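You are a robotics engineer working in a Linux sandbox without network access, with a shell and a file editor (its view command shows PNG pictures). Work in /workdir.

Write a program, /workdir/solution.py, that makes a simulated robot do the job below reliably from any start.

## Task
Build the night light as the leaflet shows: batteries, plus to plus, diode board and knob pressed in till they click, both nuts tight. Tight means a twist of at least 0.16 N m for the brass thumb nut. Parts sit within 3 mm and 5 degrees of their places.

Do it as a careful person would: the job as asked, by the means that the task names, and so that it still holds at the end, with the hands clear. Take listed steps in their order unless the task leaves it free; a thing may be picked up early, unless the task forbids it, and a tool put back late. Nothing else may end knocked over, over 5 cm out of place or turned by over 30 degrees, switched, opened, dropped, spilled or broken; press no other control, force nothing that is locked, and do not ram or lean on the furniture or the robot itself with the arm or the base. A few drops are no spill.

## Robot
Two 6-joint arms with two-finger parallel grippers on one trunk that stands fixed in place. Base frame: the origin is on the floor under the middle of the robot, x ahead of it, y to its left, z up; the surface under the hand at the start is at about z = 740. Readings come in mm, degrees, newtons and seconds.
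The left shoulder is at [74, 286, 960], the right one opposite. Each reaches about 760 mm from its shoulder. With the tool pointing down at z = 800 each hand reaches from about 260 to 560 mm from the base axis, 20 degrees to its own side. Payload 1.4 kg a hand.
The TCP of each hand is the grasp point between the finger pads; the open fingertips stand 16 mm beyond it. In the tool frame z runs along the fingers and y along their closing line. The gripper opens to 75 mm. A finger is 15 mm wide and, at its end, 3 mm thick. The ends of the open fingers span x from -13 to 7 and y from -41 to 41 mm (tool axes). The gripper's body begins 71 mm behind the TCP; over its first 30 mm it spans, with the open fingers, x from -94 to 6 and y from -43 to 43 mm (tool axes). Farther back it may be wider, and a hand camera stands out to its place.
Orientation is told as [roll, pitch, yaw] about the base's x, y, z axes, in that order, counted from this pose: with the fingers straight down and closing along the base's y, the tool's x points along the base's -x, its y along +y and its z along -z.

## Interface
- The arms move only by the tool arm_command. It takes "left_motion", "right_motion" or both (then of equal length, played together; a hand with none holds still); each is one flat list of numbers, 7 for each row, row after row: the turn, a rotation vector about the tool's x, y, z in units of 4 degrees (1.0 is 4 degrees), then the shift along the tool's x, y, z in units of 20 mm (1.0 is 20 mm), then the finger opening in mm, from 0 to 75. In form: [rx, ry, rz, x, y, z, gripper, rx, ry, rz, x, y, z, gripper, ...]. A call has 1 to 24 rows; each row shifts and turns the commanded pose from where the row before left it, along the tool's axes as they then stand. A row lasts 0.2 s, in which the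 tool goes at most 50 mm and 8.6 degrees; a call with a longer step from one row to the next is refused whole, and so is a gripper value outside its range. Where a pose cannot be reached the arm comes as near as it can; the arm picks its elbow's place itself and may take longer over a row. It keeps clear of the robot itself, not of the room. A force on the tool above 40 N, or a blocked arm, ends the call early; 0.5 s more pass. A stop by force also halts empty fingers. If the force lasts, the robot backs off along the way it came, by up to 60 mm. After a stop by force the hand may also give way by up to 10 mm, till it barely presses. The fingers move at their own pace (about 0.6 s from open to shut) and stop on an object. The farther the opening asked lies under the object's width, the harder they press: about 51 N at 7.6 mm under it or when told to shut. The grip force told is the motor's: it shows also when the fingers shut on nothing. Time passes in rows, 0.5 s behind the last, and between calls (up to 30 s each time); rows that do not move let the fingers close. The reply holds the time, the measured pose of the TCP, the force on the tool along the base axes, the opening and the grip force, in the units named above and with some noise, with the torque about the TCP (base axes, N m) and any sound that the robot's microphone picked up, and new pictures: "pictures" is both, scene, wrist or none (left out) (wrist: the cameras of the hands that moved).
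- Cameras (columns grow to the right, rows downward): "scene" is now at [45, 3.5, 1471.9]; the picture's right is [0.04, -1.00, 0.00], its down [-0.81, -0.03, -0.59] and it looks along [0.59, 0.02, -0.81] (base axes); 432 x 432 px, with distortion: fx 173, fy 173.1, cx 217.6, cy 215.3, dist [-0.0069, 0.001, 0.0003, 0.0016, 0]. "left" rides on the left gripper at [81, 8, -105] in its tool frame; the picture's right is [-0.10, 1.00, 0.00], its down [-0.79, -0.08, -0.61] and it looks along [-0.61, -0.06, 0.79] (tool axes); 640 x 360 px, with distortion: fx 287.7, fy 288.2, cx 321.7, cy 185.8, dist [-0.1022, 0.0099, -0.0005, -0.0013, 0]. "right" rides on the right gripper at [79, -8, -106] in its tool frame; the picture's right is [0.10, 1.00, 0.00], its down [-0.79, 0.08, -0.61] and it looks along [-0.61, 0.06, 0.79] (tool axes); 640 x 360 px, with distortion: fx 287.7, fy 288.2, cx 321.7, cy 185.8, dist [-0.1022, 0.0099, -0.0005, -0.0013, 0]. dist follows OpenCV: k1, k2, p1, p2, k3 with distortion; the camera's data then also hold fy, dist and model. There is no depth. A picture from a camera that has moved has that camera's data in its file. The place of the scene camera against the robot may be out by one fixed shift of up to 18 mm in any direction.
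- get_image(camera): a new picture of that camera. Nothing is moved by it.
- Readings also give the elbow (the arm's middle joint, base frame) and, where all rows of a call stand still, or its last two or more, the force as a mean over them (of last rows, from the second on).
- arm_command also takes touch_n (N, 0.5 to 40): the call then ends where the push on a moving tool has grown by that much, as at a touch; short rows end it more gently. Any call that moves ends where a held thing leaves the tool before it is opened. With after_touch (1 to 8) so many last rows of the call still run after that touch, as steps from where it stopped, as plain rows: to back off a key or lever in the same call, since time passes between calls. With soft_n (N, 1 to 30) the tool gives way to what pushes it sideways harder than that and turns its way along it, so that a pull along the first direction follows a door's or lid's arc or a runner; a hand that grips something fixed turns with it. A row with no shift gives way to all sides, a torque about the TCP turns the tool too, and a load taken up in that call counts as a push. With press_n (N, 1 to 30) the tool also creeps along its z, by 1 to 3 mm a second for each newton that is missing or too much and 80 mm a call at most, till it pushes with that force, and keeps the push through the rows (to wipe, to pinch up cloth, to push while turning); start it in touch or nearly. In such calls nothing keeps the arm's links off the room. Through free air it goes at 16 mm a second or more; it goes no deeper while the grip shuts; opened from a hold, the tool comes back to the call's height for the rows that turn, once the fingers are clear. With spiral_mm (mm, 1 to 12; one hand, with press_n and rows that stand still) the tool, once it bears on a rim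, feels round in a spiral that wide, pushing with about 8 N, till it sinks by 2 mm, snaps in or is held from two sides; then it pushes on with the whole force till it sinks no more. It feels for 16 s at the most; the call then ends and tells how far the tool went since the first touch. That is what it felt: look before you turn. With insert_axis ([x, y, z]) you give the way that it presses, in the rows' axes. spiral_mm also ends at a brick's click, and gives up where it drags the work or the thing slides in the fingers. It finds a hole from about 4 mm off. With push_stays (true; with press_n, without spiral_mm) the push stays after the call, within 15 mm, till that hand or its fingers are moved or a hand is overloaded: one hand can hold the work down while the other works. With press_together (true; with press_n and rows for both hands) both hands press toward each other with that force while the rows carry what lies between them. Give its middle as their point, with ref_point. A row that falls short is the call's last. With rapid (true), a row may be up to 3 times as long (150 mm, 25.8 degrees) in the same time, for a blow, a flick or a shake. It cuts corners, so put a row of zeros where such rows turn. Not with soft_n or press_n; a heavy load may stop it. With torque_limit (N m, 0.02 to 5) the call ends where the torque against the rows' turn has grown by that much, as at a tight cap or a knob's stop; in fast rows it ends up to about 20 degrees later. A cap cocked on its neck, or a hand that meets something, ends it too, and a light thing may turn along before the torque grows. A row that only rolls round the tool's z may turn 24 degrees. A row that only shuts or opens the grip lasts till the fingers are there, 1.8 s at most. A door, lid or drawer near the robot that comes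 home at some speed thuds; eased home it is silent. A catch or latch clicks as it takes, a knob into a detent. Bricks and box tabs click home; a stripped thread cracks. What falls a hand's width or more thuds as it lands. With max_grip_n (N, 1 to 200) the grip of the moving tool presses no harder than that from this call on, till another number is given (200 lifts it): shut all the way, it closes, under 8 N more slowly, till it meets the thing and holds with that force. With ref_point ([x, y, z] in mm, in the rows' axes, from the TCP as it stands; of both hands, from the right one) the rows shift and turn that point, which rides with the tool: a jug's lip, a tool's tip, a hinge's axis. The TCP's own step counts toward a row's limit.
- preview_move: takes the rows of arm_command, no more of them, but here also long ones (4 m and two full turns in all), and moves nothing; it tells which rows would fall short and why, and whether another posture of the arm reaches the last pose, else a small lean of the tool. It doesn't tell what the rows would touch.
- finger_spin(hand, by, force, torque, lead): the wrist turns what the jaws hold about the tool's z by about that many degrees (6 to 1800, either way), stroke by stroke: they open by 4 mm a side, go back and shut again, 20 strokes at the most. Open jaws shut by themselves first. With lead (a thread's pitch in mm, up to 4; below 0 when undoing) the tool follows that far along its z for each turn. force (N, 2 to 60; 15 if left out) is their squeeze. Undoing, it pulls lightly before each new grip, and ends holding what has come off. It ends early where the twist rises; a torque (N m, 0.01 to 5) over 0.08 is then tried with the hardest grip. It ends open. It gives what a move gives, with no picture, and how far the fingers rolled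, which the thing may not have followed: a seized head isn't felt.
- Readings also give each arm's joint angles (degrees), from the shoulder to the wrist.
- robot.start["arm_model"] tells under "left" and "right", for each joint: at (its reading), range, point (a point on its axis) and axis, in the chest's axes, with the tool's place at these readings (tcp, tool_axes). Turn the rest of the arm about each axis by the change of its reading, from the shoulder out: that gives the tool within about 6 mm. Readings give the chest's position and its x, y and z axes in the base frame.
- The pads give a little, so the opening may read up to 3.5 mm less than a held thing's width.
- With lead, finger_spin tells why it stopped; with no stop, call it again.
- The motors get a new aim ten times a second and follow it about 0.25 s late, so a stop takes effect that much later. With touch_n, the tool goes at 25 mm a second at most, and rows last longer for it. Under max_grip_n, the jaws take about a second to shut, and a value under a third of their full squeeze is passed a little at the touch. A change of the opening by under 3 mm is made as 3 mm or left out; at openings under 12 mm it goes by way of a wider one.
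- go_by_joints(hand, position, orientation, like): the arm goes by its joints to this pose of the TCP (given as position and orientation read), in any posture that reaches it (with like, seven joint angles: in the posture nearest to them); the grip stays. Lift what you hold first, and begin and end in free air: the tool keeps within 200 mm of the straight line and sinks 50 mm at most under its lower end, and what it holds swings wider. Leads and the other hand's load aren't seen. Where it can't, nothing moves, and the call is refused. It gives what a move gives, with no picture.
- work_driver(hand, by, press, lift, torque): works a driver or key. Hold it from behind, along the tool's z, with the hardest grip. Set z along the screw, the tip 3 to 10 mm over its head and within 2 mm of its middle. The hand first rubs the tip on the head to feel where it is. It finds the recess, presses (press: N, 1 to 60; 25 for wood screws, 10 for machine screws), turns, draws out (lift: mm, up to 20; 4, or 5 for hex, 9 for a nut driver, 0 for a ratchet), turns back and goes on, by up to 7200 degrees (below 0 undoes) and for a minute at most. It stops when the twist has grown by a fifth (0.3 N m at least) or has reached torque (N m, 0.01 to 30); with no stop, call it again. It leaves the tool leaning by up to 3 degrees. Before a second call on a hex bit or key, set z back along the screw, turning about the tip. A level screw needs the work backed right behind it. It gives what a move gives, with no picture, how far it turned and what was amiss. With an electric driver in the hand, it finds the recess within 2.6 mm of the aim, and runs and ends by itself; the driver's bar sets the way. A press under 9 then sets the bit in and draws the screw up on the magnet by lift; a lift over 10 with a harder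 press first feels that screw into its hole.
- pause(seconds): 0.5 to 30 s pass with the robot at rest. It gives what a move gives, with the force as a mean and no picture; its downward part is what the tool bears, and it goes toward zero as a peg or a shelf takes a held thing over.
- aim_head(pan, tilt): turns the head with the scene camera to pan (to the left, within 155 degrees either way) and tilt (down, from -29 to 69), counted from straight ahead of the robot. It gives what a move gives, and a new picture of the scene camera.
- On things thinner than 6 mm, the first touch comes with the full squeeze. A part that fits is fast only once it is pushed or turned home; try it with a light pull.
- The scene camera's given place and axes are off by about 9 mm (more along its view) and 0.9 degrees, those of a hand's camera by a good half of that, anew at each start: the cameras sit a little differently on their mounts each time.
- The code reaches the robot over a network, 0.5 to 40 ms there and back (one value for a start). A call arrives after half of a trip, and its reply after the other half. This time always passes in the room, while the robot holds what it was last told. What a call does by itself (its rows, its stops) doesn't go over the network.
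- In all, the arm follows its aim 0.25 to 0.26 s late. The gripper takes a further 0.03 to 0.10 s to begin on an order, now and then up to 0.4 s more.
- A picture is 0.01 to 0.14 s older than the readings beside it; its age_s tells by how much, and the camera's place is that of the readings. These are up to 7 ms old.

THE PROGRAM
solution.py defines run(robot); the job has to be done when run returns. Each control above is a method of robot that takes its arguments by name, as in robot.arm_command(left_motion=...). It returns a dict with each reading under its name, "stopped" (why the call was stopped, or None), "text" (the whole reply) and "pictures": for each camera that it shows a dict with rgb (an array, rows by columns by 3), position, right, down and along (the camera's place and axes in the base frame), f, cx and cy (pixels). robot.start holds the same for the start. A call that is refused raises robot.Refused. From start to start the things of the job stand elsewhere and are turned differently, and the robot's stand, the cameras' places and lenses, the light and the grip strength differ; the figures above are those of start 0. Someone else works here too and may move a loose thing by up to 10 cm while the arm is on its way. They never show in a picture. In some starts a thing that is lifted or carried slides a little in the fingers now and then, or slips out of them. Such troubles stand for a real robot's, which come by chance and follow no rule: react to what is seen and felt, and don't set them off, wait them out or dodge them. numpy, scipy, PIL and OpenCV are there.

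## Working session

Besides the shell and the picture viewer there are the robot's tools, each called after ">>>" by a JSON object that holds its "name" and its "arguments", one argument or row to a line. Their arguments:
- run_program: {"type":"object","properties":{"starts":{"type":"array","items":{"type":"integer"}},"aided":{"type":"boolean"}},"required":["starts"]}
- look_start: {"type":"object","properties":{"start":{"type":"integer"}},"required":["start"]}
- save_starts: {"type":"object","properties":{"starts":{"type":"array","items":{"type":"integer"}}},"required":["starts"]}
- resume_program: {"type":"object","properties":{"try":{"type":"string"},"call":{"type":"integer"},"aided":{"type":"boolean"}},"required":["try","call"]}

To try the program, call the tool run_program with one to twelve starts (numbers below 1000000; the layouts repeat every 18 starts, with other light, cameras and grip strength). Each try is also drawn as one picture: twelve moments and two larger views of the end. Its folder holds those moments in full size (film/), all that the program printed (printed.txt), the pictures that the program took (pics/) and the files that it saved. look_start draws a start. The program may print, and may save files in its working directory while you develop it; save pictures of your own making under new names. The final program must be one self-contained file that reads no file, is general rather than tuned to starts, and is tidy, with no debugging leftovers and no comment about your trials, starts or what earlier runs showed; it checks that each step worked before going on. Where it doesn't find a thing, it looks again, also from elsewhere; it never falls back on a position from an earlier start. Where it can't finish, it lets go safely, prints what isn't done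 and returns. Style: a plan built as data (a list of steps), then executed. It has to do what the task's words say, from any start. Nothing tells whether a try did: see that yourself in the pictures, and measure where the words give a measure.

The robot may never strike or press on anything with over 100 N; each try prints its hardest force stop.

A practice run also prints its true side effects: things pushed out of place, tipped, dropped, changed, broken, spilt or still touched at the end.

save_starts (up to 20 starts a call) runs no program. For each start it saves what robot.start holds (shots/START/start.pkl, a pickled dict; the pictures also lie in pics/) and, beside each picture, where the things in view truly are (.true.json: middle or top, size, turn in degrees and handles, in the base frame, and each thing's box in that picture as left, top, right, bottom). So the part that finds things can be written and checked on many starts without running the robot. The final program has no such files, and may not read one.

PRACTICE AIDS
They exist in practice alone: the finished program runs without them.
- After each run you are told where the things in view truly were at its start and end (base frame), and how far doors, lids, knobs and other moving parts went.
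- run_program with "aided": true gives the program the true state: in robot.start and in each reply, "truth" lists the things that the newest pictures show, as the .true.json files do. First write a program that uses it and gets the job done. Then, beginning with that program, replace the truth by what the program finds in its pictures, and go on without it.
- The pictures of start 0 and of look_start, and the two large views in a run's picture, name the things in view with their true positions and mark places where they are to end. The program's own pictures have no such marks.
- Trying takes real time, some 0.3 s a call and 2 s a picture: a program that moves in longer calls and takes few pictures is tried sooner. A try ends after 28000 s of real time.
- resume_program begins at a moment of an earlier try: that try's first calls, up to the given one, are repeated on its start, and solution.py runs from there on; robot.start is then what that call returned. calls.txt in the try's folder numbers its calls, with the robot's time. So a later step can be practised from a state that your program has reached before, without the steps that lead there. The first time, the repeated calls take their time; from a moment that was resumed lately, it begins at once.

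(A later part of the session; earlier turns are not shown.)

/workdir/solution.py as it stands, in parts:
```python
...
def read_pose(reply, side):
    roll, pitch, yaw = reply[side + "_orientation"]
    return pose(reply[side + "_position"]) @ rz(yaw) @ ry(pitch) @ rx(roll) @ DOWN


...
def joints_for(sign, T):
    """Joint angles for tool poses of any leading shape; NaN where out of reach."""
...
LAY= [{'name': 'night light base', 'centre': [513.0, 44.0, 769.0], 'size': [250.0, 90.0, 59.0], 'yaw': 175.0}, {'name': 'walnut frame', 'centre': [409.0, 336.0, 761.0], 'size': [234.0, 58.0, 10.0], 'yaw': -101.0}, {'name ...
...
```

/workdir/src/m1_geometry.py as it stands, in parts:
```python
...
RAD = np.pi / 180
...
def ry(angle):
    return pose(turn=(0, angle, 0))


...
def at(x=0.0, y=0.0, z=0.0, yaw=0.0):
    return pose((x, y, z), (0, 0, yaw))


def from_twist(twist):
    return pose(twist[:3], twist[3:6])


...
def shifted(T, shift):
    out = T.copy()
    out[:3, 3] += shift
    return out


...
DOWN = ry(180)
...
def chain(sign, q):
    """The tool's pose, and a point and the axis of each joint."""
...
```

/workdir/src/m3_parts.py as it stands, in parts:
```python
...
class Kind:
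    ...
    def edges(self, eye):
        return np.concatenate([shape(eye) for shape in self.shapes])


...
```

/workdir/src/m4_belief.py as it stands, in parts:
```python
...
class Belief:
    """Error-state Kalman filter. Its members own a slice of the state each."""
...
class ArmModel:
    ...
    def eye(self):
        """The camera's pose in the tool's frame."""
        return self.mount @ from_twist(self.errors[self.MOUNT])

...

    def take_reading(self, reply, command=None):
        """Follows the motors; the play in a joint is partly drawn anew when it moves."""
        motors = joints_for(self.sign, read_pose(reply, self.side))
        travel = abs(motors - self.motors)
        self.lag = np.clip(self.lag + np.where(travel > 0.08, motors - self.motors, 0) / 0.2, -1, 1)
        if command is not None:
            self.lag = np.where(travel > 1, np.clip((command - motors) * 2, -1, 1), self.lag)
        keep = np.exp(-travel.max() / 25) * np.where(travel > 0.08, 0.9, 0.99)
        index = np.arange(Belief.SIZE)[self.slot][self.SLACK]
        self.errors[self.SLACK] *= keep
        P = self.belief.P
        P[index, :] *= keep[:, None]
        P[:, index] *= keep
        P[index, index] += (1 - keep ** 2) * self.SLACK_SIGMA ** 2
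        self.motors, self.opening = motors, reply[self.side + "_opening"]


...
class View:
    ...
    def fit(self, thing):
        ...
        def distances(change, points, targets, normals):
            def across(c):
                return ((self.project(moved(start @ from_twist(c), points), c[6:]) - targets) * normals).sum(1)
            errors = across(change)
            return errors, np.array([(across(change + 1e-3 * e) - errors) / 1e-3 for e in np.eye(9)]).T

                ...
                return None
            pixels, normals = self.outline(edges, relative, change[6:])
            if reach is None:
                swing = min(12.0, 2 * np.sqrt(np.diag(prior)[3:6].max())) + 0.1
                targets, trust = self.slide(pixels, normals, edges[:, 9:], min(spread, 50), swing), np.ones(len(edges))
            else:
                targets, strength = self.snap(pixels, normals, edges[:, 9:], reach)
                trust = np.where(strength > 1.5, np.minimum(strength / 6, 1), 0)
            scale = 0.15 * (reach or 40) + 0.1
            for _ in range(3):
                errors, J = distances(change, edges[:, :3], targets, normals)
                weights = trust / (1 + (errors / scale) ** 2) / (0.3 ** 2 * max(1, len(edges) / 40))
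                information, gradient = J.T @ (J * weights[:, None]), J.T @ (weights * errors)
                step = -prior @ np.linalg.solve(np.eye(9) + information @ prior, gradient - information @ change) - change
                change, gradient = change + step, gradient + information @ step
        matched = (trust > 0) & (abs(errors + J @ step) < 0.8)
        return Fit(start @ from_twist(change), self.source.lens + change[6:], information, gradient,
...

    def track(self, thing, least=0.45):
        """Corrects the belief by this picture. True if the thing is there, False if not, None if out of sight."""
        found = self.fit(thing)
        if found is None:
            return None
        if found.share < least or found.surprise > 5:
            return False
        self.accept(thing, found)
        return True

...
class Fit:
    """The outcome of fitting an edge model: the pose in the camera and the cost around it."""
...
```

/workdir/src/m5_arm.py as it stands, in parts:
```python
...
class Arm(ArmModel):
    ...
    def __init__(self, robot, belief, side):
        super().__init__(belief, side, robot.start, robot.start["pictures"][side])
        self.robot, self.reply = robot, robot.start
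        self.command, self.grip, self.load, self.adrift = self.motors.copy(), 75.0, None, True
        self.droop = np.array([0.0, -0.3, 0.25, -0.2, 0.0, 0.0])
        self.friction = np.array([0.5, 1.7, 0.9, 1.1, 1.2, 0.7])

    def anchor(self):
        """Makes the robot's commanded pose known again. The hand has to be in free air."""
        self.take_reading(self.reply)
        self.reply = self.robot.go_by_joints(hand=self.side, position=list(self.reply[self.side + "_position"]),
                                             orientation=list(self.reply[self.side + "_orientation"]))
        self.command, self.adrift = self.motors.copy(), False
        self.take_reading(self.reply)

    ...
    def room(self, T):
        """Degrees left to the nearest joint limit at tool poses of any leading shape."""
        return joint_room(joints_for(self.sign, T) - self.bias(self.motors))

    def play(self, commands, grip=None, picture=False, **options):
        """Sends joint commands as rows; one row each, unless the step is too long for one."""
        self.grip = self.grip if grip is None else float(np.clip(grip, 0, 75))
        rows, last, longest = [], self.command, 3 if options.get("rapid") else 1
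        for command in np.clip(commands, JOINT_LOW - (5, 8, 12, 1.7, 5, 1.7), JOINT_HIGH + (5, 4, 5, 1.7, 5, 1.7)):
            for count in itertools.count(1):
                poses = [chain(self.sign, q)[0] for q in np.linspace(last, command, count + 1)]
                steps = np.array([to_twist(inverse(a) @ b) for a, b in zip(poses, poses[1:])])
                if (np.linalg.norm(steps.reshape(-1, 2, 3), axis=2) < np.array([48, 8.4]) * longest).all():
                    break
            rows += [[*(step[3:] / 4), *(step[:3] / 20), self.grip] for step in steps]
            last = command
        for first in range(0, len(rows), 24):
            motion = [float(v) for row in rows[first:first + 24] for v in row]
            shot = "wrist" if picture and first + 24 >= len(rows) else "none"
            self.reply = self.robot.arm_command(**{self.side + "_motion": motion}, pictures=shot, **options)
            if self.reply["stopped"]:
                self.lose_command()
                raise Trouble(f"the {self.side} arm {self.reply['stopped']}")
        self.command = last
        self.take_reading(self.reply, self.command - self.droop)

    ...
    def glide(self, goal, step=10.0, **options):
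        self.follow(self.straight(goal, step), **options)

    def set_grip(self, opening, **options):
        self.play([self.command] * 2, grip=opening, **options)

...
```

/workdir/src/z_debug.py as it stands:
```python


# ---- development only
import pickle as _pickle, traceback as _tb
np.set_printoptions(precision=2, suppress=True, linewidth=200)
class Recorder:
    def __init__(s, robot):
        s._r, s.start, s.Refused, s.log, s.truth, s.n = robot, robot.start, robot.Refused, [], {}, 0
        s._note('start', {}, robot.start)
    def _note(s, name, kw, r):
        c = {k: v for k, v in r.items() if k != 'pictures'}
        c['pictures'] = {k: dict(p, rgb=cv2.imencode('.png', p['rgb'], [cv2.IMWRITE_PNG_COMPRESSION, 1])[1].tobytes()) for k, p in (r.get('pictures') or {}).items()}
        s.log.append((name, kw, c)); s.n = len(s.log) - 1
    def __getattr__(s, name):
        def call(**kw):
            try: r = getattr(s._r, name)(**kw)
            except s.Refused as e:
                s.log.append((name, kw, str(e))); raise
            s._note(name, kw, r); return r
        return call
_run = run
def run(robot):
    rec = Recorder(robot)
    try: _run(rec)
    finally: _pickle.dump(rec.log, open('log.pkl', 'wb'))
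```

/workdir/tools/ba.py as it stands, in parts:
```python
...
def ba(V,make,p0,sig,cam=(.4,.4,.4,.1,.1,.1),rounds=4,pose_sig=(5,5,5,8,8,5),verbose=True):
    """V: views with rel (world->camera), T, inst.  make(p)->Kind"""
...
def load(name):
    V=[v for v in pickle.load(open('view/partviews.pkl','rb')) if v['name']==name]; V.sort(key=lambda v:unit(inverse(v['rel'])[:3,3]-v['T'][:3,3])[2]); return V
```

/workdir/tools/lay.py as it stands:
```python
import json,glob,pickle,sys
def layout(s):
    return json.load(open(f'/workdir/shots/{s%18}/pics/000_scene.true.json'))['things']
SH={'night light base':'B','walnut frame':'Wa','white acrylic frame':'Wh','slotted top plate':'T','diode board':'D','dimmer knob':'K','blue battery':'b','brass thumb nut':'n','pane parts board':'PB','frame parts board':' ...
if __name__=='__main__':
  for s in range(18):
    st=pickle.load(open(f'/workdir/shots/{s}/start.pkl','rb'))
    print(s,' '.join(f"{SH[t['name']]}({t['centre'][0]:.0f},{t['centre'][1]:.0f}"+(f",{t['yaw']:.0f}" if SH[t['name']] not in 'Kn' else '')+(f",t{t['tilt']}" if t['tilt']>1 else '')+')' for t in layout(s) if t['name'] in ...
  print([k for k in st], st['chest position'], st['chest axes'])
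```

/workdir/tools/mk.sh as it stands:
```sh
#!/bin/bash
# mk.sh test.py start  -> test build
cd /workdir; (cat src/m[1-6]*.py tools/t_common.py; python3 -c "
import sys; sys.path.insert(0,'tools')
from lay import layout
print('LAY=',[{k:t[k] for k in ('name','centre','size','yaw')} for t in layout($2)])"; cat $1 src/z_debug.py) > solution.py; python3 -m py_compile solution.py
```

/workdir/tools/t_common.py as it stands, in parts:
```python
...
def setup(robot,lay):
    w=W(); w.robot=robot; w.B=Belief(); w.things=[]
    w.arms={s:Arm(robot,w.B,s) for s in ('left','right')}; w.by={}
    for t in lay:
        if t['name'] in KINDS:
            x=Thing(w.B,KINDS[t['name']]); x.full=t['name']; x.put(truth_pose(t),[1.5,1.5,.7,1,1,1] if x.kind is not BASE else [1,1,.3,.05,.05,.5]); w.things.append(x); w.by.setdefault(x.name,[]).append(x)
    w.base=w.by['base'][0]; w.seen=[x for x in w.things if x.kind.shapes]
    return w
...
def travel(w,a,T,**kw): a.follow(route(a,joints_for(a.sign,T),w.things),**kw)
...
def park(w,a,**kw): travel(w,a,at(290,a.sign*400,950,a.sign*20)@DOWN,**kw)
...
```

```bash
cd /workdir
cat > tools/t4.py <<'E'
def run(robot):
    w=setup(robot,LAY); rng=np.random.default_rng(3)
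    V={'A':(2,11,1.45,.75,False),'B':(1,22,2.4,1.2,True),'C':(1,22,1.9,.9,False),'D':(2,11,1.2,.8,False)}
    for side in ('left','right'):
      a=w.arms[side]; a.anchor(); res={k:[] for k in V}; drop=[]
      for trial in range(16):
        T=at(rng.uniform(300,400),a.sign*rng.uniform(120,300),rng.uniform(900,910),rng.uniform(-90,90)-a.sign*20)@DOWN@ry(rng.uniform(-15,15))
        if a.room(T)<5 or a.room(shifted(T,(0,0,25)))<5: continue
        travel(w,a,shifted(T,(0,0,25))); a.glide(T,step=5)
        for k in rng.permutation(list(V)):
            hold,n,hi,lo,rapid=V[k]; m=np.array([0,0,0,1,1,1.]); goal=a.motors+m*rng.uniform(-.5,.5,6); c=goal+a.droop; errs=[]
            for it in range(3):
                cmds=[c+m*a.friction*amp*(-1)**i for i,amp in enumerate(np.linspace(hi,lo,n)) for _ in range(hold)]+[c]
                a.play(cmds,**({'rapid':True} if rapid else {})); e=a.motors-goal; errs.append(e); c=c-m*e*.9
            res[k].append(errs)
        m0=a.motors.copy(); c2=c.copy(); c2[1]+=a.friction[1]+.6; a.play(list(np.linspace(c,c2,5))+[c2]); drop.append(a.motors-m0)
      for k in V:
        r=np.array(res[k]); print(side,k,len(r),'rms',[np.sqrt((r[:,i,3:]**2).mean(0)).round(2).tolist() for i in range(3)],'others',abs(r[:,:,:3]).max((0,1)))
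      print(np.mean(drop,0),np.std(drop,0),a.droop,a.friction)
      park(w,a)
E
tools/mk.sh tools/t4.py 17
```

```text
(no output)
```

>>> {"name": "run_program", "arguments": {
  "starts": [17,35]
}}

```text
start 17: the program ran to its end; ended at 2052 s after 457 calls; force stops 0; side effects: none; picture: runs/016_start17/film.png
truly, at the start (base frame, mm): night light base middle [366.0, -11.0, 769.0], turned 167.0 degrees; walnut frame middle [306.0, 451.0, 755.0], turned -86.0 degrees; white acrylic frame middle [503.0, 332.0, 761.0], turned -97.0 degrees; slotted top plate middle [414.0, 343.0, 761.0], turned -97.0 degrees; orange acrylic pane middle [432.0, -261.0, 775.0], turned -87.0 degrees; green acrylic pane middle [514.0, -385.0, 793.0], turned -87.0 degrees; blue acrylic pane middle [507.0, -257.0, 810.0], turned -87.0 degrees; diode board middle [329.0, -362.0, 751.0], turned 81.0 degrees; dimmer knob middle [336.0, -151.0, 747.0], turned -100.0 degrees; blue battery middle [399.0, -223.0, 753.0], turned 101.0 degrees; blue battery middle [269.0, -157.0, 747.0], turned -148.0 degrees; brass thumb nut middle [233.0, -311.0, 747.0], turned 168.0 degrees; brass thumb nut middle [244.0, -435.0, 747.0], turned 56.0 degrees; pane parts board middle [416.0, -328.0, 750.0], turned -87.0 degrees; frame parts board middle [414.0, 343.0, 748.0], turned -97.0 degrees
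truly, at the end (base frame, mm): night light base middle [366.0, -11.0, 769.0], turned 167.0 degrees; walnut frame middle [306.0, 451.0, 755.0], turned -86.0 degrees; white acrylic frame middle [503.0, 332.0, 761.0], turned -97.0 degrees; slotted top plate middle [414.0, 343.0, 761.0], turned -97.0 degrees; orange acrylic pane middle [432.0, -261.0, 775.0], turned -87.0 degrees; green acrylic pane middle [514.0, -385.0, 793.0], turned -87.0 degrees; blue acrylic pane middle [507.0, -257.0, 810.0], turned -87.0 degrees; diode board middle [329.0, -362.0, 751.0], turned 81.0 degrees; dimmer knob middle [336.0, -151.0, 747.0], turned -100.0 degrees; blue battery middle [399.0, -223.0, 753.0], turned 101.0 degrees; blue battery middle [269.0, -157.0, 747.0], turned -148.0 degrees; brass thumb nut middle [233.0, -311.0, 747.0], turned 168.0 degrees; brass thumb nut middle [244.0, -435.0, 747.0], turned 56.0 degrees; frame parts board middle [414.0, 343.0, 748.0], turned -97.0 degrees; pane parts board middle [416.0, -328.0, 750.0], turned -87.0 degrees
left A 14 rms [[0.18, 0.15, 0.2], [0.13, 0.09, 0.12], [0.13, 0.07, 0.09]] others [0.29 0.18 0.22]
left B 14 rms [[0.21, 0.12, 0.19], [0.12, 0.12, 0.12], [0.15, 0.1, 0.12]] others [0.26 0.12 0.2 ]
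left C 14 rms [[0.2, 0.13, 0.18], [0.15, 0.09, 0.05], [0.13, 0.1, 0.11]] others [0.26 0.12 0.24]
left D 14 rms [[0.24, 0.15, 0.14], [0.11, 0.07, 0.13], [0.13, 0.05, 0.12]] others [0.35 0.15 0.2 ]
[ 0.01  0.57  0.01 -0.01  0.03  0.01] [0.09 0.22 0.06 0.05 0.06 0.04] [-0.48 -0.12 -0.16 -0.18 -0.19 -0.48] [0.28 1.16 0.94 1.   1.21 1.12]
right A 16 rms [[0.18, 0.09, 0.23], [0.2, 0.07, 0.12], [0.14, 0.04, 0.1]] others [0.2  0.17 0.33]
right B 16 rms [[0.19, 0.1, 0.22], [0.23, 0.09, 0.11], [0.13, 0.07, 0.1]] others [0.23 0.27 0.25]
right C 16 rms [[0.25, 0.19, 0.2], [0.15, 0.1, 0.11], [0.11, 0.13, 0.08]] others [0.17 0.09 0.32]
right D 16 rms [[0.25, 0.09, 0.24], [0.13, 0.05, 0.11], [0.15, 0.06, 0.1]] others [0.24 0.16 0.26]
[ 0.01  0.62 -0.01  0.02  0.01  0.03] [0.04 0.24 0.06 0.07 0.05 0.03] [ 0.16 -0.5   0.64 -0.38 -0.17  0.38] [0.34 1.28 0.79 1.26 1.13 0.96]

start 35: the program ran to its end; ended at 2055 s after 457 calls; force stops 0; side effects: none; picture: runs/016_start35/film.png
truly, at the start (base frame, mm): night light base middle [366.0, -11.0, 769.0], turned 167.0 degrees; walnut frame middle [306.0, 451.0, 755.0], turned -86.0 degrees; white acrylic frame middle [503.0, 332.0, 761.0], turned -97.0 degrees; slotted top plate middle [414.0, 343.0, 761.0], turned -97.0 degrees; orange acrylic pane middle [432.0, -261.0, 775.0], turned -87.0 degrees; green acrylic pane middle [514.0, -385.0, 793.0], turned -87.0 degrees; blue acrylic pane middle [507.0, -257.0, 810.0], turned -87.0 degrees; diode board middle [329.0, -362.0, 751.0], turned 81.0 degrees; dimmer knob middle [336.0, -151.0, 747.0], turned -100.0 degrees; blue battery middle [399.0, -223.0, 753.0], turned 101.0 degrees; blue battery middle [269.0, -157.0, 747.0], turned -148.0 degrees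; brass thumb nut middle [233.0, -311.0, 747.0], turned 168.0 degrees; brass thumb nut middle [244.0, -435.0, 747.0], turned 56.0 degrees; frame parts board middle [414.0, 343.0, 748.0], turned -97.0 degrees; pane parts board middle [416.0, -328.0, 750.0], turned -87.0 degrees
truly, at the end (base frame, mm): night light base middle [366.0, -11.0, 769.0], turned 167.0 degrees; walnut frame middle [306.0, 451.0, 755.0], turned -86.0 degrees; white acrylic frame middle [503.0, 332.0, 761.0], turned -97.0 degrees; slotted top plate middle [414.0, 343.0, 761.0], turned -97.0 degrees; orange acrylic pane middle [432.0, -261.0, 775.0], turned -87.0 degrees; green acrylic pane middle [514.0, -385.0, 793.0], turned -87.0 degrees; blue acrylic pane middle [507.0, -257.0, 810.0], turned -87.0 degrees; diode board middle [329.0, -362.0, 751.0], turned 81.0 degrees; dimmer knob middle [336.0, -151.0, 747.0], turned -100.0 degrees; blue battery middle [399.0, -223.0, 753.0], turned 101.0 degrees; blue battery middle [269.0, -157.0, 747.0], turned -148.0 degrees; brass thumb nut middle [233.0, -311.0, 747.0], turned 168.0 degrees; brass thumb nut middle [244.0, -435.0, 747.0], turned 56.0 degrees; frame parts board middle [414.0, 343.0, 748.0], turned -97.0 degrees; pane parts board middle [416.0, -328.0, 750.0], turned -87.0 degrees
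left A 14 rms [[0.21, 0.11, 0.19], [0.13, 0.1, 0.12], [0.14, 0.08, 0.11]] others [0.17 0.13 0.16]
left B 14 rms [[0.19, 0.13, 0.2], [0.13, 0.14, 0.13], [0.12, 0.09, 0.08]] others [0.3  0.16 0.19]
left C 14 rms [[0.23, 0.15, 0.16], [0.12, 0.1, 0.11], [0.1, 0.09, 0.1]] others [0.28 0.2  0.21]
left D 14 rms [[0.18, 0.11, 0.18], [0.13, 0.1, 0.1], [0.09, 0.05, 0.12]] others [0.22 0.13 0.13]
[ 0.03  0.62  0.03 -0.01  0.01  0.01] [0.08 0.24 0.05 0.07 0.05 0.06] [ 0.62 -0.07 -0.45  0.27 -0.18  0.27] [0.34 1.17 0.87 1.02 1.14 1.11]
right A 16 rms [[0.16, 0.09, 0.26], [0.17, 0.07, 0.15], [0.12, 0.06, 0.14]] others [0.21 0.24 0.18]
right B 16 rms [[0.16, 0.16, 0.21], [0.14, 0.09, 0.1], [0.14, 0.08, 0.14]] others [0.34 0.18 0.19]
right C 16 rms [[0.24, 0.19, 0.15], [0.13, 0.1, 0.08], [0.09, 0.07, 0.12]] others [0.29 0.13 0.15]
right D 16 rms [[0.16, 0.1, 0.18], [0.13, 0.05, 0.08], [0.12, 0.06, 0.14]] others [0.26 0.13 0.15]
[-0.01  0.58 -0.03  0.03 -0.01 -0.03] [0.09 0.2  0.06 0.06 0.05 0.06] [-0.27  0.23 -0.77  0.4  -0.06 -0.38] [0.28 1.2  1.09 1.4  1.05 0.98]
```

```bash
cd /workdir; ls -la --time-style=full-iso runs/016_start17 runs/016_start35 runs/015_start11 runs/014_start5 runs/013_start17 | cut -c30-; head -12 runs/016_start17/calls.txt | cut -c1-200; tail -3 runs/013_start17/calls.txt | cut -c1-200; tail -2 runs/014_start5/calls.txt | cut -c1-200; tail -2 runs/015*/calls.txt | cut -c1-200; nproc; uptime
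```

```text
 4096 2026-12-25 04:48:18.774168713 +0000 .
 4096 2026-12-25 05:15:20.930228002 +0000 ..
 1602 1970-01-01 00:00:00.000000000 +0000 calls.txt
 4096 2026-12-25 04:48:18.738168712 +0000 film
11434 1970-01-01 00:00:00.000000000 +0000 film.png
47916 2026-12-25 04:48:08.314168331 +0000 log.pkl
 4096 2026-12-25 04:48:07.942354777 +0000 pics
 6863 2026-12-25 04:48:08.302168330 +0000 printed.txt
52495 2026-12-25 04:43:42.991202549 +0000 solution.py



 4096 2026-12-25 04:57:58.570189904 +0000 .
 4096 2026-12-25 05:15:20.930228002 +0000 ..
 3486 1970-01-01 00:00:00.000000000 +0000 calls.txt
 4096 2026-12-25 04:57:58.554189904 +0000 film
34536 1970-01-01 00:00:00.000000000 +0000 film.png
44249 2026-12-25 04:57:39.830189219 +0000 log.pkl
12288 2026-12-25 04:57:38.354189165 +0000 pics
  470 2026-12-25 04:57:38.474189170 +0000 printed.txt
50400 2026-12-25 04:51:46.603162464 +0000 solution.py



 4096 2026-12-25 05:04:45.314204770 +0000 .
 4096 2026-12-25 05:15:20.930228002 +0000 ..
 3312 1970-01-01 00:00:00.000000000 +0000 calls.txt
 4096 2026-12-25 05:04:45.266204769 +0000 film
60544 1970-01-01 00:00:00.000000000 +0000 film.png
88823 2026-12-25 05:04:26.958204099 +0000 log.pkl
12288 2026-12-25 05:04:24.515696399 +0000 pics
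  451 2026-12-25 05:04:24.650204015 +0000 printed.txt
50297 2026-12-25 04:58:22.964744419 +0000 solution.py



4096 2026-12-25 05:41:46.798285964 +0000 .
4096 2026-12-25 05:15:20.930228002 +0000 ..
1070 1970-01-01 00:00:00.000000000 +0000 calls.txt
4096 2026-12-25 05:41:46.610285957 +0000 film
0457 1970-01-01 00:00:00.000000000 +0000 film.png
9205 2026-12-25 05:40:51.182283931 +0000 log.pkl
4096 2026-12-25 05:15:21.363347367 +0000 pics
1065 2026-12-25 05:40:49.942283886 +0000 printed.txt
1530 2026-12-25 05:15:20.935817863 +0000 solution.py



4096 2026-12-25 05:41:57.178286343 +0000 .
4096 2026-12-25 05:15:20.930228002 +0000 ..
1070 1970-01-01 00:00:00.000000000 +0000 calls.txt
4096 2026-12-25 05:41:56.966286335 +0000 film
6183 1970-01-01 00:00:00.000000000 +0000 film.png
7408 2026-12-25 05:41:05.526284455 +0000 log.pkl
4096 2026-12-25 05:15:20.662660879 +0000 pics
1066 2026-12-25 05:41:03.506284382 +0000 printed.txt
1530 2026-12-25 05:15:20.208531536 +0000 solution.py
1 0.8 s go_by_joints
2 4.5 s arm_command
3 6.4 s arm_command
4 11.5 s arm_command
5 16.7 s arm_command
6 21.8 s arm_command
7 26.9 s arm_command
8 32.0 s arm_command
9 37.1 s arm_command
10 42.2 s arm_command
11 47.4 s arm_command
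12 52.5 s arm_command
70 149.4 s arm_command
71 153.1 s arm_command
72 156.1 s arm_command
150 430.0 s arm_command
151 431.2 s arm_command
143 417.9 s arm_command
144 421.6 s arm_command
2
 05:42:15 up  2:22,  0 users,  load average: 0.04, 0.03, 0.06
```

```bash
cd /workdir; cat > tools/c5.py <<'E'
from core import *
for d in ('runs/016_start17','runs/016_start35'):
    L=pickle.load(open(d+'/log.pkl','rb'))
    for side,sg in (('left',1),('right',-1)):
        Q=np.array([joints_for(sg,read_pose(l[2],side)) for l in L if l[0]=='arm_command' and side+'_motion' in l[1]])
        out=[]
        for j in (3,4,5):
            P=np.linspace(.12,2,3000); pw=abs(np.exp(2j*np.pi*Q[:,j][:,None]/P).mean(0)); out.append((round(P[pw.argmax()],3),round(pw.max(),2),round(pw.mean(),2)))
        print(d,side,len(Q),out)
        idle=np.array([joints_for(sg,read_pose(l[2],side)) for l in L[-100:] if l[0]=='arm_command' and side+'_motion' not in l[1]])
        if len(idle): print('noise',idle.std(0).round(3).tolist())
print(L[20][2]['text'])
E
python3 tools/c5.py; ls runs/009* runs/010* runs/011*; head -c 2500 runs/011*/printed.txt; sed -n '/^def run/,$p' runs/011*/solution.py | head -50
```

```text
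runs/016_start17 left 212 [(np.float64(1.885), np.float64(0.29), np.float64(0.1)), (np.float64(0.907), np.float64(0.24), np.float64(0.1)), (np.float64(1.908), np.float64(0.39), np.float64(0.09))]
noise [0.014, 0.023, 0.021, 0.029, 0.001, 0.034]
runs/016_start17 right 243 [(np.float64(1.299), np.float64(0.2), np.float64(0.08)), (np.float64(1.492), np.float64(0.27), np.float64(0.1)), (np.float64(1.738), np.float64(0.34), np.float64(0.08))]
runs/016_start35 left 212 [(np.float64(1.596), np.float64(0.2), np.float64(0.08)), (np.float64(1.583), np.float64(0.31), np.float64(0.12)), (np.float64(1.692), np.float64(0.4), np.float64(0.1))]
noise [0.011, 0.024, 0.022, 0.036, 0.001, 0.011]
runs/016_start35 right 243 [(np.float64(1.98), np.float64(0.19), np.float64(0.09)), (np.float64(1.779), np.float64(0.31), np.float64(0.09)), (np.float64(1.942), np.float64(0.26), np.float64(0.07))]
time_s: 84.1
left_position: [311.2, 239.0, 912.3]
left_orientation: [0.7, 3.9, -72.7]
left_ft_force: [-0.1, -0.8, -0.7]
left_torque: [0.0, -0.05, -0.03]
left_opening: 75.0
left_grip_force: 0.0
left_joint angles: [23.3, 6.6, 0.0, 114.0, 61.4, 93.4, -49.4]
left_elbow: [105.9, 280.1, 1222.0]
right_position: [301.1, -258.2, 1026.0]
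right_orientation: [0.5, -0.8, 0.4]
right_ft_force: [0.2, 0.0, -0.4]
right_torque: [-0.03, 0.02, 0.0]
right_opening: 75.0
right_grip_force: 0.1
right_joint angles: [8.2, 3.5, 0.0, 90.3, 85.3, 89.6, 7.7]
right_elbow: [96.0, -294.9, 1224.1]
left joints allow a turn about the tool's z of: [70.0, -180.0]
chest position: [0.1, 0.0, 960.2]
chest axes: [[1.0, 0.0, 0.0], [0.0, 1.0, 0.0], [0.0, 0.0, 1.0]]
head pan, tilt: [7.9, 61.2]
runs/009_start7:
calls.txt
film
film.png
pics
printed.txt
solution.py

runs/010_start7:
calls.txt
film
film.png
log.pkl
pics
printed.txt
solution.py

runs/011_start2:
calls.txt
film
film.png
log.pkl
pics
printed.txt
solution.py
down p [330.9 -53.6 794.9] [ 1.1 -0.6 30.7] e [-0.32, 0.84, 1.17, -1.21, 1.0, 0.38] F [0.4, 0.6, 1.2] [0.03, 0.08, 0.0] None
z775 p [332.4 -52.1 786.9] [ 1.2 -0.9 30.7] e [-0.32, 1.04, 1.4, -1.34, 1.0, 0.38] F [0.6, 0.1, 1.2] [0.01, 0.05, -0.01] None
z770 p [332.3 -52.  782.4] [ 1.2 -1.  30.7] e [-0.32, 1.16, 1.43, -1.39, 1.0, 0.38] F [0.3, 0.0, 1.7] [0.01, 0.06, -0.01] None
z765 p [332.2 -52.3 777. ] [ 1.2 -0.9 30.6] e [-0.32, 1.2, 1.33, -1.33, 1.0, 0.38] F [0.1, 0.5, 0.5] [0.02, 0.04, 0.02] None
z760 p [331.9 -52.7 772.8] [ 1.2 -1.  30.6] e [-0.32, 1.44, 1.12, -1.36, 1.0, 0.38] F [0.0, 0.4, 1.7] [0.0, 0.08, 0.04] None
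z755 p [331.8 -52.8 766.9] [ 1.2 -0.9 30.6] e [-0.32, 1.4, 0.98, -1.18, 1.0, 0.38] F [-0.2, 0.2, 1.4] [-0.01, 0.08, 0.03] None
z750 p [331.5 -52.9 762.4] [ 1.1 -0.9 30.6] e [-0.32, 1.47, 0.82, -1.2, 1.0, 0.38] F [1.1, -0.3, 1.8] [-0.02, 0.08, 0.01] None
z745 p [331.5 -52.9 757.2] [ 1.1 -0.8 30.6] e [-0.32, 1.46, 0.84, -1.3, 1.0, 0.28] F [-0.3, 0.2, 5.6] [-0.01, 0.06, 0.04] None
z740 p [331.4 -52.9 757. ] [ 1.1 -0.8 30.6] e [-0.32, 2.15, 0.94, -2.1, 1.0, 0.28] F [-0.4, 0.5, 8.3] [-0.02, 0.06, 0.04] None
z735 p [331.3 -52.9 756.9] [ 1.1 -0.8 30.6] e [-0.32, 2.86, 1.02, -2.78, 1.0, 0.28] F [-0.5, 0.2, 9.5] [0.0, 0.04, 0.04] None
z730 p [331.3 -52.9 756.7] [ 1.1 -0.8 30.6] e [-0.32, 3.48, 1.08, -3.55, 1.0, 0.28] F [-3.0, -0.7, 13.0] [-0.01, 0.04, -0.01] None
z725 p [331.4 -53.  756.4] [ 1.1 -0.8 30.6] e [-0.32, 4.21, 1.11, -4.32, 1.0, 0.28] F [-2.7, -0.7, 15.8] [-0.02, 0.01, 0.03] None
z720 p [331.4 -52.9 756.3] [ 1.1 -0.8 30.6] e [-0.32, 4.95, 1.22, -5.07, 1.0, 0.28] F [-3.0, -1.7, 16.9] [-0.06, 0.01, 0.0] None
z725 p [331.4 -52.9 756.4] [ 1.1 -0.8 30.5] e [-0.32, 4.21, 1.21, -4.42, 1.0, 0.28] F [-3.3, -2.0, 16.0] [-0.03, -0.04, 0.04] None
z735 p [331.5 -53.  756.7] [ 1.1 -0.8 30.5] e [-0.32, 2.76, 1.12, -2.88, 1.0, 0.28] F [-1.9, -0.1, 11.9] [0.01, -0.01, 0.06] None
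z745 p [331.6 -53.  757.3] [ 1.1 -0.8 30.5] e [-0.32, 1.46, 0.94, -1.3, 1.0, 0.28] F [0.5, 0.9, 6.4] [0.01, 0.0, 0.05] None
z755 p [331.6 -53.1 757.6] [ 1.1 -0.8 30.5] e [-0.22, 0.1, 0.68, 0.22, 1.0, 0.28] F [-0.1, 0.9, 2.5] [0.01, -0.02, 0.03] None
z765 p [328.9 -55.4 758.3] [ 1.   0.1 30.5] e [-0.22, -1.1, 0.33, 0.97, 1.0, 0.28] F [0.3, 0.7, -1.4] [0.02, -0.02, 0.04] None
z775 p [324.3 -59.8 761.7] [ 0.7  1.5 30.5] e [-0.22, -2.16, -0.1, 0.86, 1.0, 0.28] F [2.1, 0.6, -1.7] [0.08, 0.0, 0.02] None
z785 p [322.3 -61.8 771.6] [ 0.7  1.9 30.5] e [-0.22, -1.96, -0.63, 0.69, 1.0, 0.28]def run(robot):
    side='right'; log=[]
    a=JArm(robot,side,[330,-60,860],[0,0,30]); R=rpy(0,0,30)
    def rec(tag,r):
        q=jq(r,side); log.append((tag,a.q.copy(),slim(r),r['text']))
        print(tag,'p',np.array(r[side+'_position']),to_rpy(rpy(*r[side+'_orientation'])),'e',(a.q-q).round(2).tolist(),'F',r[side+'_ft_force'],r[side+'_torque'],r['stopped'])
    rec('down',a.go([330,-60,785],R,g=0,hold=3))
    for z in list(range(775,715,-5))+list(range(725,790,10)):
        rec(f'z{z}',a.go([330,-60,z],R,hold=3))
    r=a.go([330,-60,730],R,touch_n=5); rec('touch',r); print(r['text'][:500])
    still=lambda n,**kw: robot.arm_command(right_motion=[0.]*7*n,**kw)
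    rec('still',still(3))
    up=lambda d: robot.arm_command(right_motion=[0,0,0,0,0,-d/20,0]+[0.]*14)
    rec('up30',up(30)); rec('dn20',up(-20))
    for f in (8,20):
        r=still(12,press_n=f); rec(f'press{f}',r); print(r['text'][:600])
        rec('still',still(3))
    rec('up30',up(30))
    pickle.dump(log,open('log.pkl','wb'))
```

```bash
cd /workdir; sed -n '/^def run/,$p' runs/009*/solution.py | head -40; head -c 3500 runs/009*/printed.txt; echo; sed -n '/^def run/,$p' runs/010*/solution.py | head -50;  head -c 5000 runs/010*/printed.txt
```

```text
def run(robot):
    np.set_printoptions(precision=2)
    log = []; rng = np.random.default_rng(0)
    robot.go_by_joints(hand='left', position=[300, 380, 980], orientation=[0, 0, 0])
    a = JArm(robot, 'right', [350, -30, 880], [0, 0, 90]); q0 = a.q.copy()
    rd = lambda: ik('right', a.r['right_position'], rpy(*a.r['right_orientation']))
    D = np.array([.55, 1.7, .9, 1.2, 1.4, .9])
    def rec(tag, *x): log.append((tag, a.q.copy(), rd(), a.r['time_s'], a.r['right_ft_force'], x))
    def dither(c, amps, rep=1):
        a.play([c + D * k * (-1) ** i for i, k in enumerate(amps) for _ in range(rep)] + [c], rapid=True)
    for name, amps, rep in (('d1', np.linspace(1.8, .8, 12), 1), ('d2', np.linspace(1.5, .9, 10), 2), ('d3', np.linspace(1.5, 1., 22), 1), ('d4', np.linspace(1.3, .9, 6), 1)):
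        for k in range(12):
            c = q0 + rng.uniform(-.5, .5, 6); dither(c, amps, rep); rec(name)
    for j in range(6):
        for k in (1, 1.2, 1.4, 1.6, 1.8, 2.):
            for s in (1, 1, 1, -1, -1, -1):
                b = rd(); c = b.copy(); e = c.copy(); e[j] += s * k * D[j]
                a.play([c, e, c], rapid=True); rec('pulse', j, s * k, b)
    for k in range(30):
        t = q0 + rng.uniform(-.5, .5, 6); s = np.ones(6) * (1 if k < 15 else -1)
        a.play([t - s * (D + .7)] * 2 + [t + s * (D - x) for x in (1, .7, .4, .2, 0)], rapid=True); rec('oneside', t)
    for k in range(5):
        a.r = robot.pause(seconds=2); rec('pause')
    pickle.dump(log, open('log.pkl', 'wb'))
Traceback (most recent call last):
  File "solution.py", line 100, in run
    b = rd(); c = b.copy(); e = c.copy(); e[j] += s * k * D[j]
                  ^^^^^^
AttributeError: 'NoneType' object has no attribute 'copy'

def run(robot):
    np.set_printoptions(precision=2)
    log = []; rng = np.random.default_rng(0)
    robot.go_by_joints(hand='left', position=[300, 380, 980], orientation=[0, 0, 0])
    a = JArm(robot, 'right', [350, -30, 860], [0, 0, 90]); q0 = a.q.copy()
    rd = lambda: ik('right', a.r['right_position'], rpy(*a.r['right_orientation']))
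    D = np.array([.55, 1.7, .9, 1.2, 1.4, .9])
    def rec(tag, *x): log.append((tag, a.q.copy(), rd(), a.r['time_s'], a.r['right_ft_force'], x)); pickle.dump(log, open('log.pkl', 'wb'))
    def dither(c, amps, rep=1):
        a.play([c + D * k * (-1) ** i for i, k in enumerate(amps) for _ in range(rep)] + [c], rapid=True)
    for name, amps, rep in (('d1', np.linspace(1.8, .8, 12), 1), ('d2', np.linspace(1.5, .9, 10), 2), ('d3', np.linspace(1.5, 1., 22), 1), ('d4', np.linspace(1.3, .9, 6), 1)):
        for k in range(12):
            c = q0 + rng.uniform(-.5, .5, 6); dither(c, amps, rep); rec(name)
    for j in range(6):
        for k in (.8, 1, 1.2, 1.4, 1.6, 1.9):
            dither(q0, np.linspace(1.8, .8, 8)); bias = rd() - q0
            for s in (1, 1, 1, -1, -1, -1):
                b = rd(); c = q0.copy(); c[j] = b[j] - bias[j]; e = c.copy(); e[j] += s * k * D[j]
                a.play([c, e, c], rapid=True); rec('pulse', j, s * k, b)
    for k in range(30):
        t = q0 + rng.uniform(-.5, .5, 6); s = np.ones(6) * (1 if k < 15 else -1)
        a.play([t - s * (D + .7)] * 2 + [t + s * (D - x) for x in (1, .7, .4, .2, 0)], rapid=True); rec('oneside', t)
    for k in range(5):
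        a.r = robot.pause(seconds=2); rec('pause')
    pickle.dump(log, open('log.pkl', 'wb'))
```

```bash
cd /workdir; cat > tools/c6.py <<'E'
import pickle,numpy as np
np.set_printoptions(precision=2,suppress=True,linewidth=200)
L=pickle.load(open('runs/010_start7/log.pkl','rb'))
for n in ('d1','d2','d3','d4'):
    e=np.array([l[2]-l[1] for l in L if l[0]==n]); print(n,e.mean(0),e.std(0))
for j in range(6):
    print('J',j+1,[ (abs(l[5][1]),round(float((l[2]-l[5][2])[j]),2)) if i%6==0 else round(float((l[2]-l[5][2])[j]),2) for i,l in enumerate([l for l in L if l[0]=='pulse' and l[5][0]==j])])
O=[l for l in L if l[0]=='oneside']
for part in (O[:15],O[15:]):
    e=np.array([l[2]-l[5][0] for l in part]); print('oneside',e.mean(0),e.std(0))
    for j in (1,3,4):
        t=np.array([l[5][0][j] for l in part]); k=t.argsort(); print(j+1,t[k]-t.mean(),e[k,j])
print(np.array([l[2] for l in L[-6:]]))
E
python3 tools/c6.py
```

```text
d1 [0.11 0.13 0.4  0.03 0.18 0.04] [0.09 0.24 0.26 0.25 0.14 0.19]
d2 [ 0.08  0.25  0.35 -0.21  0.01  0.11] [0.06 0.12 0.18 0.08 0.07 0.07]
d3 [ 0.01  0.14  0.28 -0.07  0.15  0.05] [0.12 0.3  0.27 0.17 0.16 0.16]
d4 [-0.04  0.3   0.   -0.07  0.06  0.02] [0.15 0.23 0.32 0.17 0.2  0.26]
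J 1 [(0.8, 0.08), 0.03, -0.01, -0.05, 0.0, 0.05, (1, 0.03), 0.05, 0.05, 0.0, 0.01, -0.01, (1.2, 0.0), 0.03, -0.04, -0.06, -0.02, -0.07, (1.4, 0.06), 0.04, 0.03, -0.04, -0.01, 0.07, (1.6, 0.07), 0.07, 0.04, -0.05, -0.07, -0.02, (1.9, 0.05), -0.01, 0.01, -0.1, -0.13, -0.08]
J 2 [(0.8, 0.0), -0.05, -0.01, -0.0, 0.01, -0.01, (1, -0.08), 0.08, -0.06, -0.01, -0.03, -0.0, (1.2, 0.13), -0.02, -0.0, -0.07, -0.01, -0.01, (1.4, 0.05), 0.02, -0.03, -0.02, 0.0, -0.01, (1.6, 0.03), 0.04, 0.11, -0.04, -0.01, 0.01, (1.9, 0.4), 0.3, 0.53, 0.03, -0.26, -0.1]
J 3 [(0.8, 0.03), -0.04, -0.03, -0.07, 0.03, -0.1, (1, -0.01), 0.19, -0.07, -0.01, -0.01, -0.07, (1.2, -0.02), -0.02, -0.0, -0.07, -0.15, -0.26, (1.4, 0.03), -0.1, 0.06, 0.01, 0.02, -0.15, (1.6, -0.09), 0.13, -0.09, -0.31, 0.02, -0.09, (1.9, 0.22), 0.27, 0.62, 0.07, 0.09, -0.07]
J 4 [(0.8, -0.03), -0.02, -0.04, -0.04, 0.09, -0.07, (1, 0.02), -0.04, -0.05, -0.05, 0.03, -0.07, (1.2, 0.29), 0.03, 0.03, 0.04, -0.07, 0.01, (1.4, -0.01), 0.19, -0.08, -0.04, 0.08, -0.16, (1.6, 0.22), 0.07, 0.18, -0.19, 0.05, 0.0, (1.9, 0.08), 0.04, -0.0, -0.47, -0.7, -0.49]
J 5 [(0.8, 0.0), 0.0, 0.0, -0.0, -0.0, 0.0, (1, 0.07), 0.0, 0.07, -0.14, -0.07, 0.0, (1.2, 0.07), 0.0, 0.0, -0.14, -0.07, -0.14, (1.4, 0.0), -0.0, 0.0, -0.14, -0.14, -0.07, (1.6, 0.14), 0.22, 0.28, -0.14, -0.21, -0.07, (1.9, 0.14), 0.07, 0.21, -0.49, -0.57, -0.5]
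J 6 [(0.8, 0.03), -0.08, 0.07, 0.0, -0.01, 0.02, (1, 0.0), -0.09, 0.06, -0.0, -0.01, -0.1, (1.2, -0.04), -0.04, 0.02, -0.09, 0.02, -0.03, (1.4, -0.01), 0.08, 0.09, -0.09, -0.09, -0.1, (1.6, 0.12), 0.1, 0.12, -0.03, -0.13, -0.24, (1.9, 0.05), 0.29, 0.2, -0.21, -0.31, -0.24]
oneside [-0.12  0.68 -1.4   1.18  0.34 -0.11] [0.08 0.15 0.15 0.15 0.09 0.13]
2 [-0.44 -0.34 -0.33 -0.22 -0.2  -0.09  0.03  0.05  0.06  0.06  0.12  0.22  0.28  0.33  0.46] [0.81 0.8  0.7  0.73 1.07 0.63 0.87 0.52 0.65 0.5  0.7  0.57 0.53 0.59 0.58]
4 [-0.39 -0.34 -0.34 -0.3  -0.28 -0.26 -0.15 -0.06  0.07  0.15  0.26  0.3   0.32  0.49  0.52] [1.05 1.09 1.31 1.14 1.16 0.99 1.01 1.09 1.17 1.37 1.59 1.19 1.2  1.25 1.15]
5 [-0.38 -0.32 -0.31 -0.23 -0.22 -0.14 -0.05 -0.03  0.06  0.09  0.18  0.2   0.29  0.34  0.51] [0.46 0.49 0.45 0.36 0.44 0.32 0.34 0.39 0.24 0.32 0.35 0.16 0.3  0.2  0.28]
oneside [-0.27  0.89 -1.27  0.66 -0.28 -0.39] [0.08 0.11 0.18 0.13 0.11 0.08]
2 [-0.56 -0.48 -0.34 -0.18 -0.14  0.02  0.02  0.07  0.13  0.19  0.19  0.26  0.27  0.27  0.28] [0.92 0.81 0.73 1.07 0.86 1.   0.84 0.76 0.9  0.89 1.01 0.9  0.68 1.06 0.96]
4 [-0.39 -0.37 -0.36 -0.19 -0.16 -0.09 -0.08 -0.04  0.05  0.06  0.16  0.32  0.33  0.35  0.43] [0.48 0.71 0.53 0.78 0.42 0.59 0.85 0.72 0.68 0.84 0.65 0.75 0.47 0.66 0.76]
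5 [-0.41 -0.4  -0.34 -0.34 -0.19 -0.14 -0.03 -0.02  0.03  0.22  0.22  0.29  0.34  0.37  0.38] [-0.49 -0.25 -0.34 -0.2  -0.43 -0.34 -0.24 -0.14 -0.31 -0.28 -0.13 -0.4  -0.22 -0.13 -0.38]
[[ 46.65  39.33  79.55  61.74  89.2  -43.36]
 [ 46.69  39.29  79.37  61.74  89.28 -43.31]
 [ 46.66  39.31  79.24  61.79  89.21 -43.35]
 [ 46.64  39.24  79.24  61.71  89.22 -43.37]
 [ 46.62  39.17  79.24  61.64  89.22 -43.38]
 [ 46.61  39.22  79.04  61.79  89.22 -43.4 ]]
```

```bash
cd /workdir
python3 - <<'E'
s=open('src/m4_belief.py').read()
old=s[s.index("            scale = 0.15 * (reach or 40) + 0.1"):s.index("    def track(self")]
new='''            scale, bloat = 0.15 * (reach or 40) + 0.1, 0.0
            for _ in range(3):
                errors, J = distances(change, edges[:, :3], targets, normals)
                weights = trust / (1 + ((errors - bloat) / scale) ** 2) / (0.3 ** 2 * max(1, len(edges) / 40))
                # Blur moves all edges in or out by a common amount, which is left open.
                common = weights / (weights.sum() + 0.25 ** -2)
                weighted = J * weights[:, None] - np.outer(weights, common @ J)
                information, gradient = J.T @ weighted, errors @ weighted
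                step = -prior @ np.linalg.solve(np.eye(9) + information @ prior, gradient - information @ change) - change
                change, gradient, errors = change + step, gradient + information @ step, errors + J @ step
                bloat = common @ errors
        matched = (trust > 0) & (abs(errors - bloat) < 0.8)
        return Fit(start @ from_twist(change), self.source.lens + change[6:], information, gradient,
                   matched.mean(), matched.sum(), np.sqrt(max(-change @ gradient, 0)))

'''
s=s.replace(old,new)
s=s.replace('''    def take_reading(self, reply, command=None):''','''    def strain(self, degrees):
        """Allows for the arm having been bent by a load."""
        index = np.arange(Belief.SIZE)[self.slot][self.SLACK]
        self.belief.P[index, index] += degrees ** 2

    def take_reading(self, reply, command=None):''')
open('src/m4_belief.py','w').write(s)

s=open('src/m5_arm.py').read()
s=s.replace('''        self.friction = np.array([0.5, 1.7, 0.9, 1.1, 1.2, 0.7])
''','''        self.friction = np.array([0.35, 1.3, 0.9, 1.1, 1.15, 0.95])
        self.kick = np.array([self.friction * 1.5] * 2)
        self.heard = ""
''')
s=s.replace('''            if self.reply["stopped"]:
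                self.lose''','''            self.heard += self.reply["text"]
            if self.reply["stopped"]:
                self.lose''')
s=s.replace('''    def set_grip(self''','''    def resting(self):
        """The command under which the joints stay where they are without any strain."""
        return self.motors + self.droop

    def nudge(self, change, **options):
        """Moves joints by fractions of a degree with one short pulse, and learns how hard that has to be."""
        way = np.sign(change) * (abs(change) > 0.035)
        size, index = np.minimum(abs(change), 0.6), ((way > 0).astype(int), np.arange(6))
        rest, before = self.resting(), self.motors
        self.play([rest + way * (self.kick[index] + 1.8 * size), rest], rapid=True, **options)
        self.kick[index] += abs(way) * 1.3 * np.clip(size - way * (self.motors - before), -0.3, 0.25)
        self.kick = np.clip(self.kick, 0.7 * self.friction, 2.6 * self.friction)

    def correction(self, points, targets, joints):
        """The change of some joints that takes points of the tool to targets, and the miss that would be left."""
        _, origins, axes = chain(self.sign, self.joints)
        J = RAD * np.cross(axes, points[:, None] - origins).transpose(0, 2, 1) * np.isin(np.arange(6), joints)
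        A = np.r_[J[:, :2].reshape(-1, 6), J[:, 2].mean(0)[None]]
        wanted = np.r_[(targets - points)[:, :2].ravel(), (targets - points)[:, 2].mean()]
        change = np.linalg.solve(A.T @ A + np.diag([1e-3, 1e-3, 1e-3, 0.02, 0.02, 0.05]), A.T @ wanted)
        return change, np.linalg.norm(J[:, :2, 3:] @ change[3:], axis=1).max()

    def set_grip(self''')
open('src/m5_arm.py','w').write(s)
E
python3 - <<'E'
import pickle
L=pickle.load(open('/workdir/runs/013_start17/log.pkl','rb'))
import re
ks=set()
for l in L:
    if isinstance(l[2],dict): ks|=set(l[2])
print(ks)
print({x[:90] for l in L if isinstance(l[2],dict) for x in l[2]['text'].split('\n') if not re.match(r'(left|right|time|chest|head)',x)})
E
```

```text
{'right_torque', 'right_grip_force', 'right_mean force', 'left_orientation', 'stopped', 'right_position', 'chest axes', 'left_opening', 'right_ft_force', 'right_elbow', "right joints allow a turn about the tool's z of", 'left_position', 'truth', 'left_elbow', 'left_grip_force', 'right_orientation', 'right_opening', 'left_torque', 'chest position', 'left_mean force', 'pictures', 'text', 'head pan, tilt', 'left_joint angles', 'arm_model', 'left_ft_force', 'time_s', "left joints allow a turn about the tool's z of", 'right_joint angles'}
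set()
```

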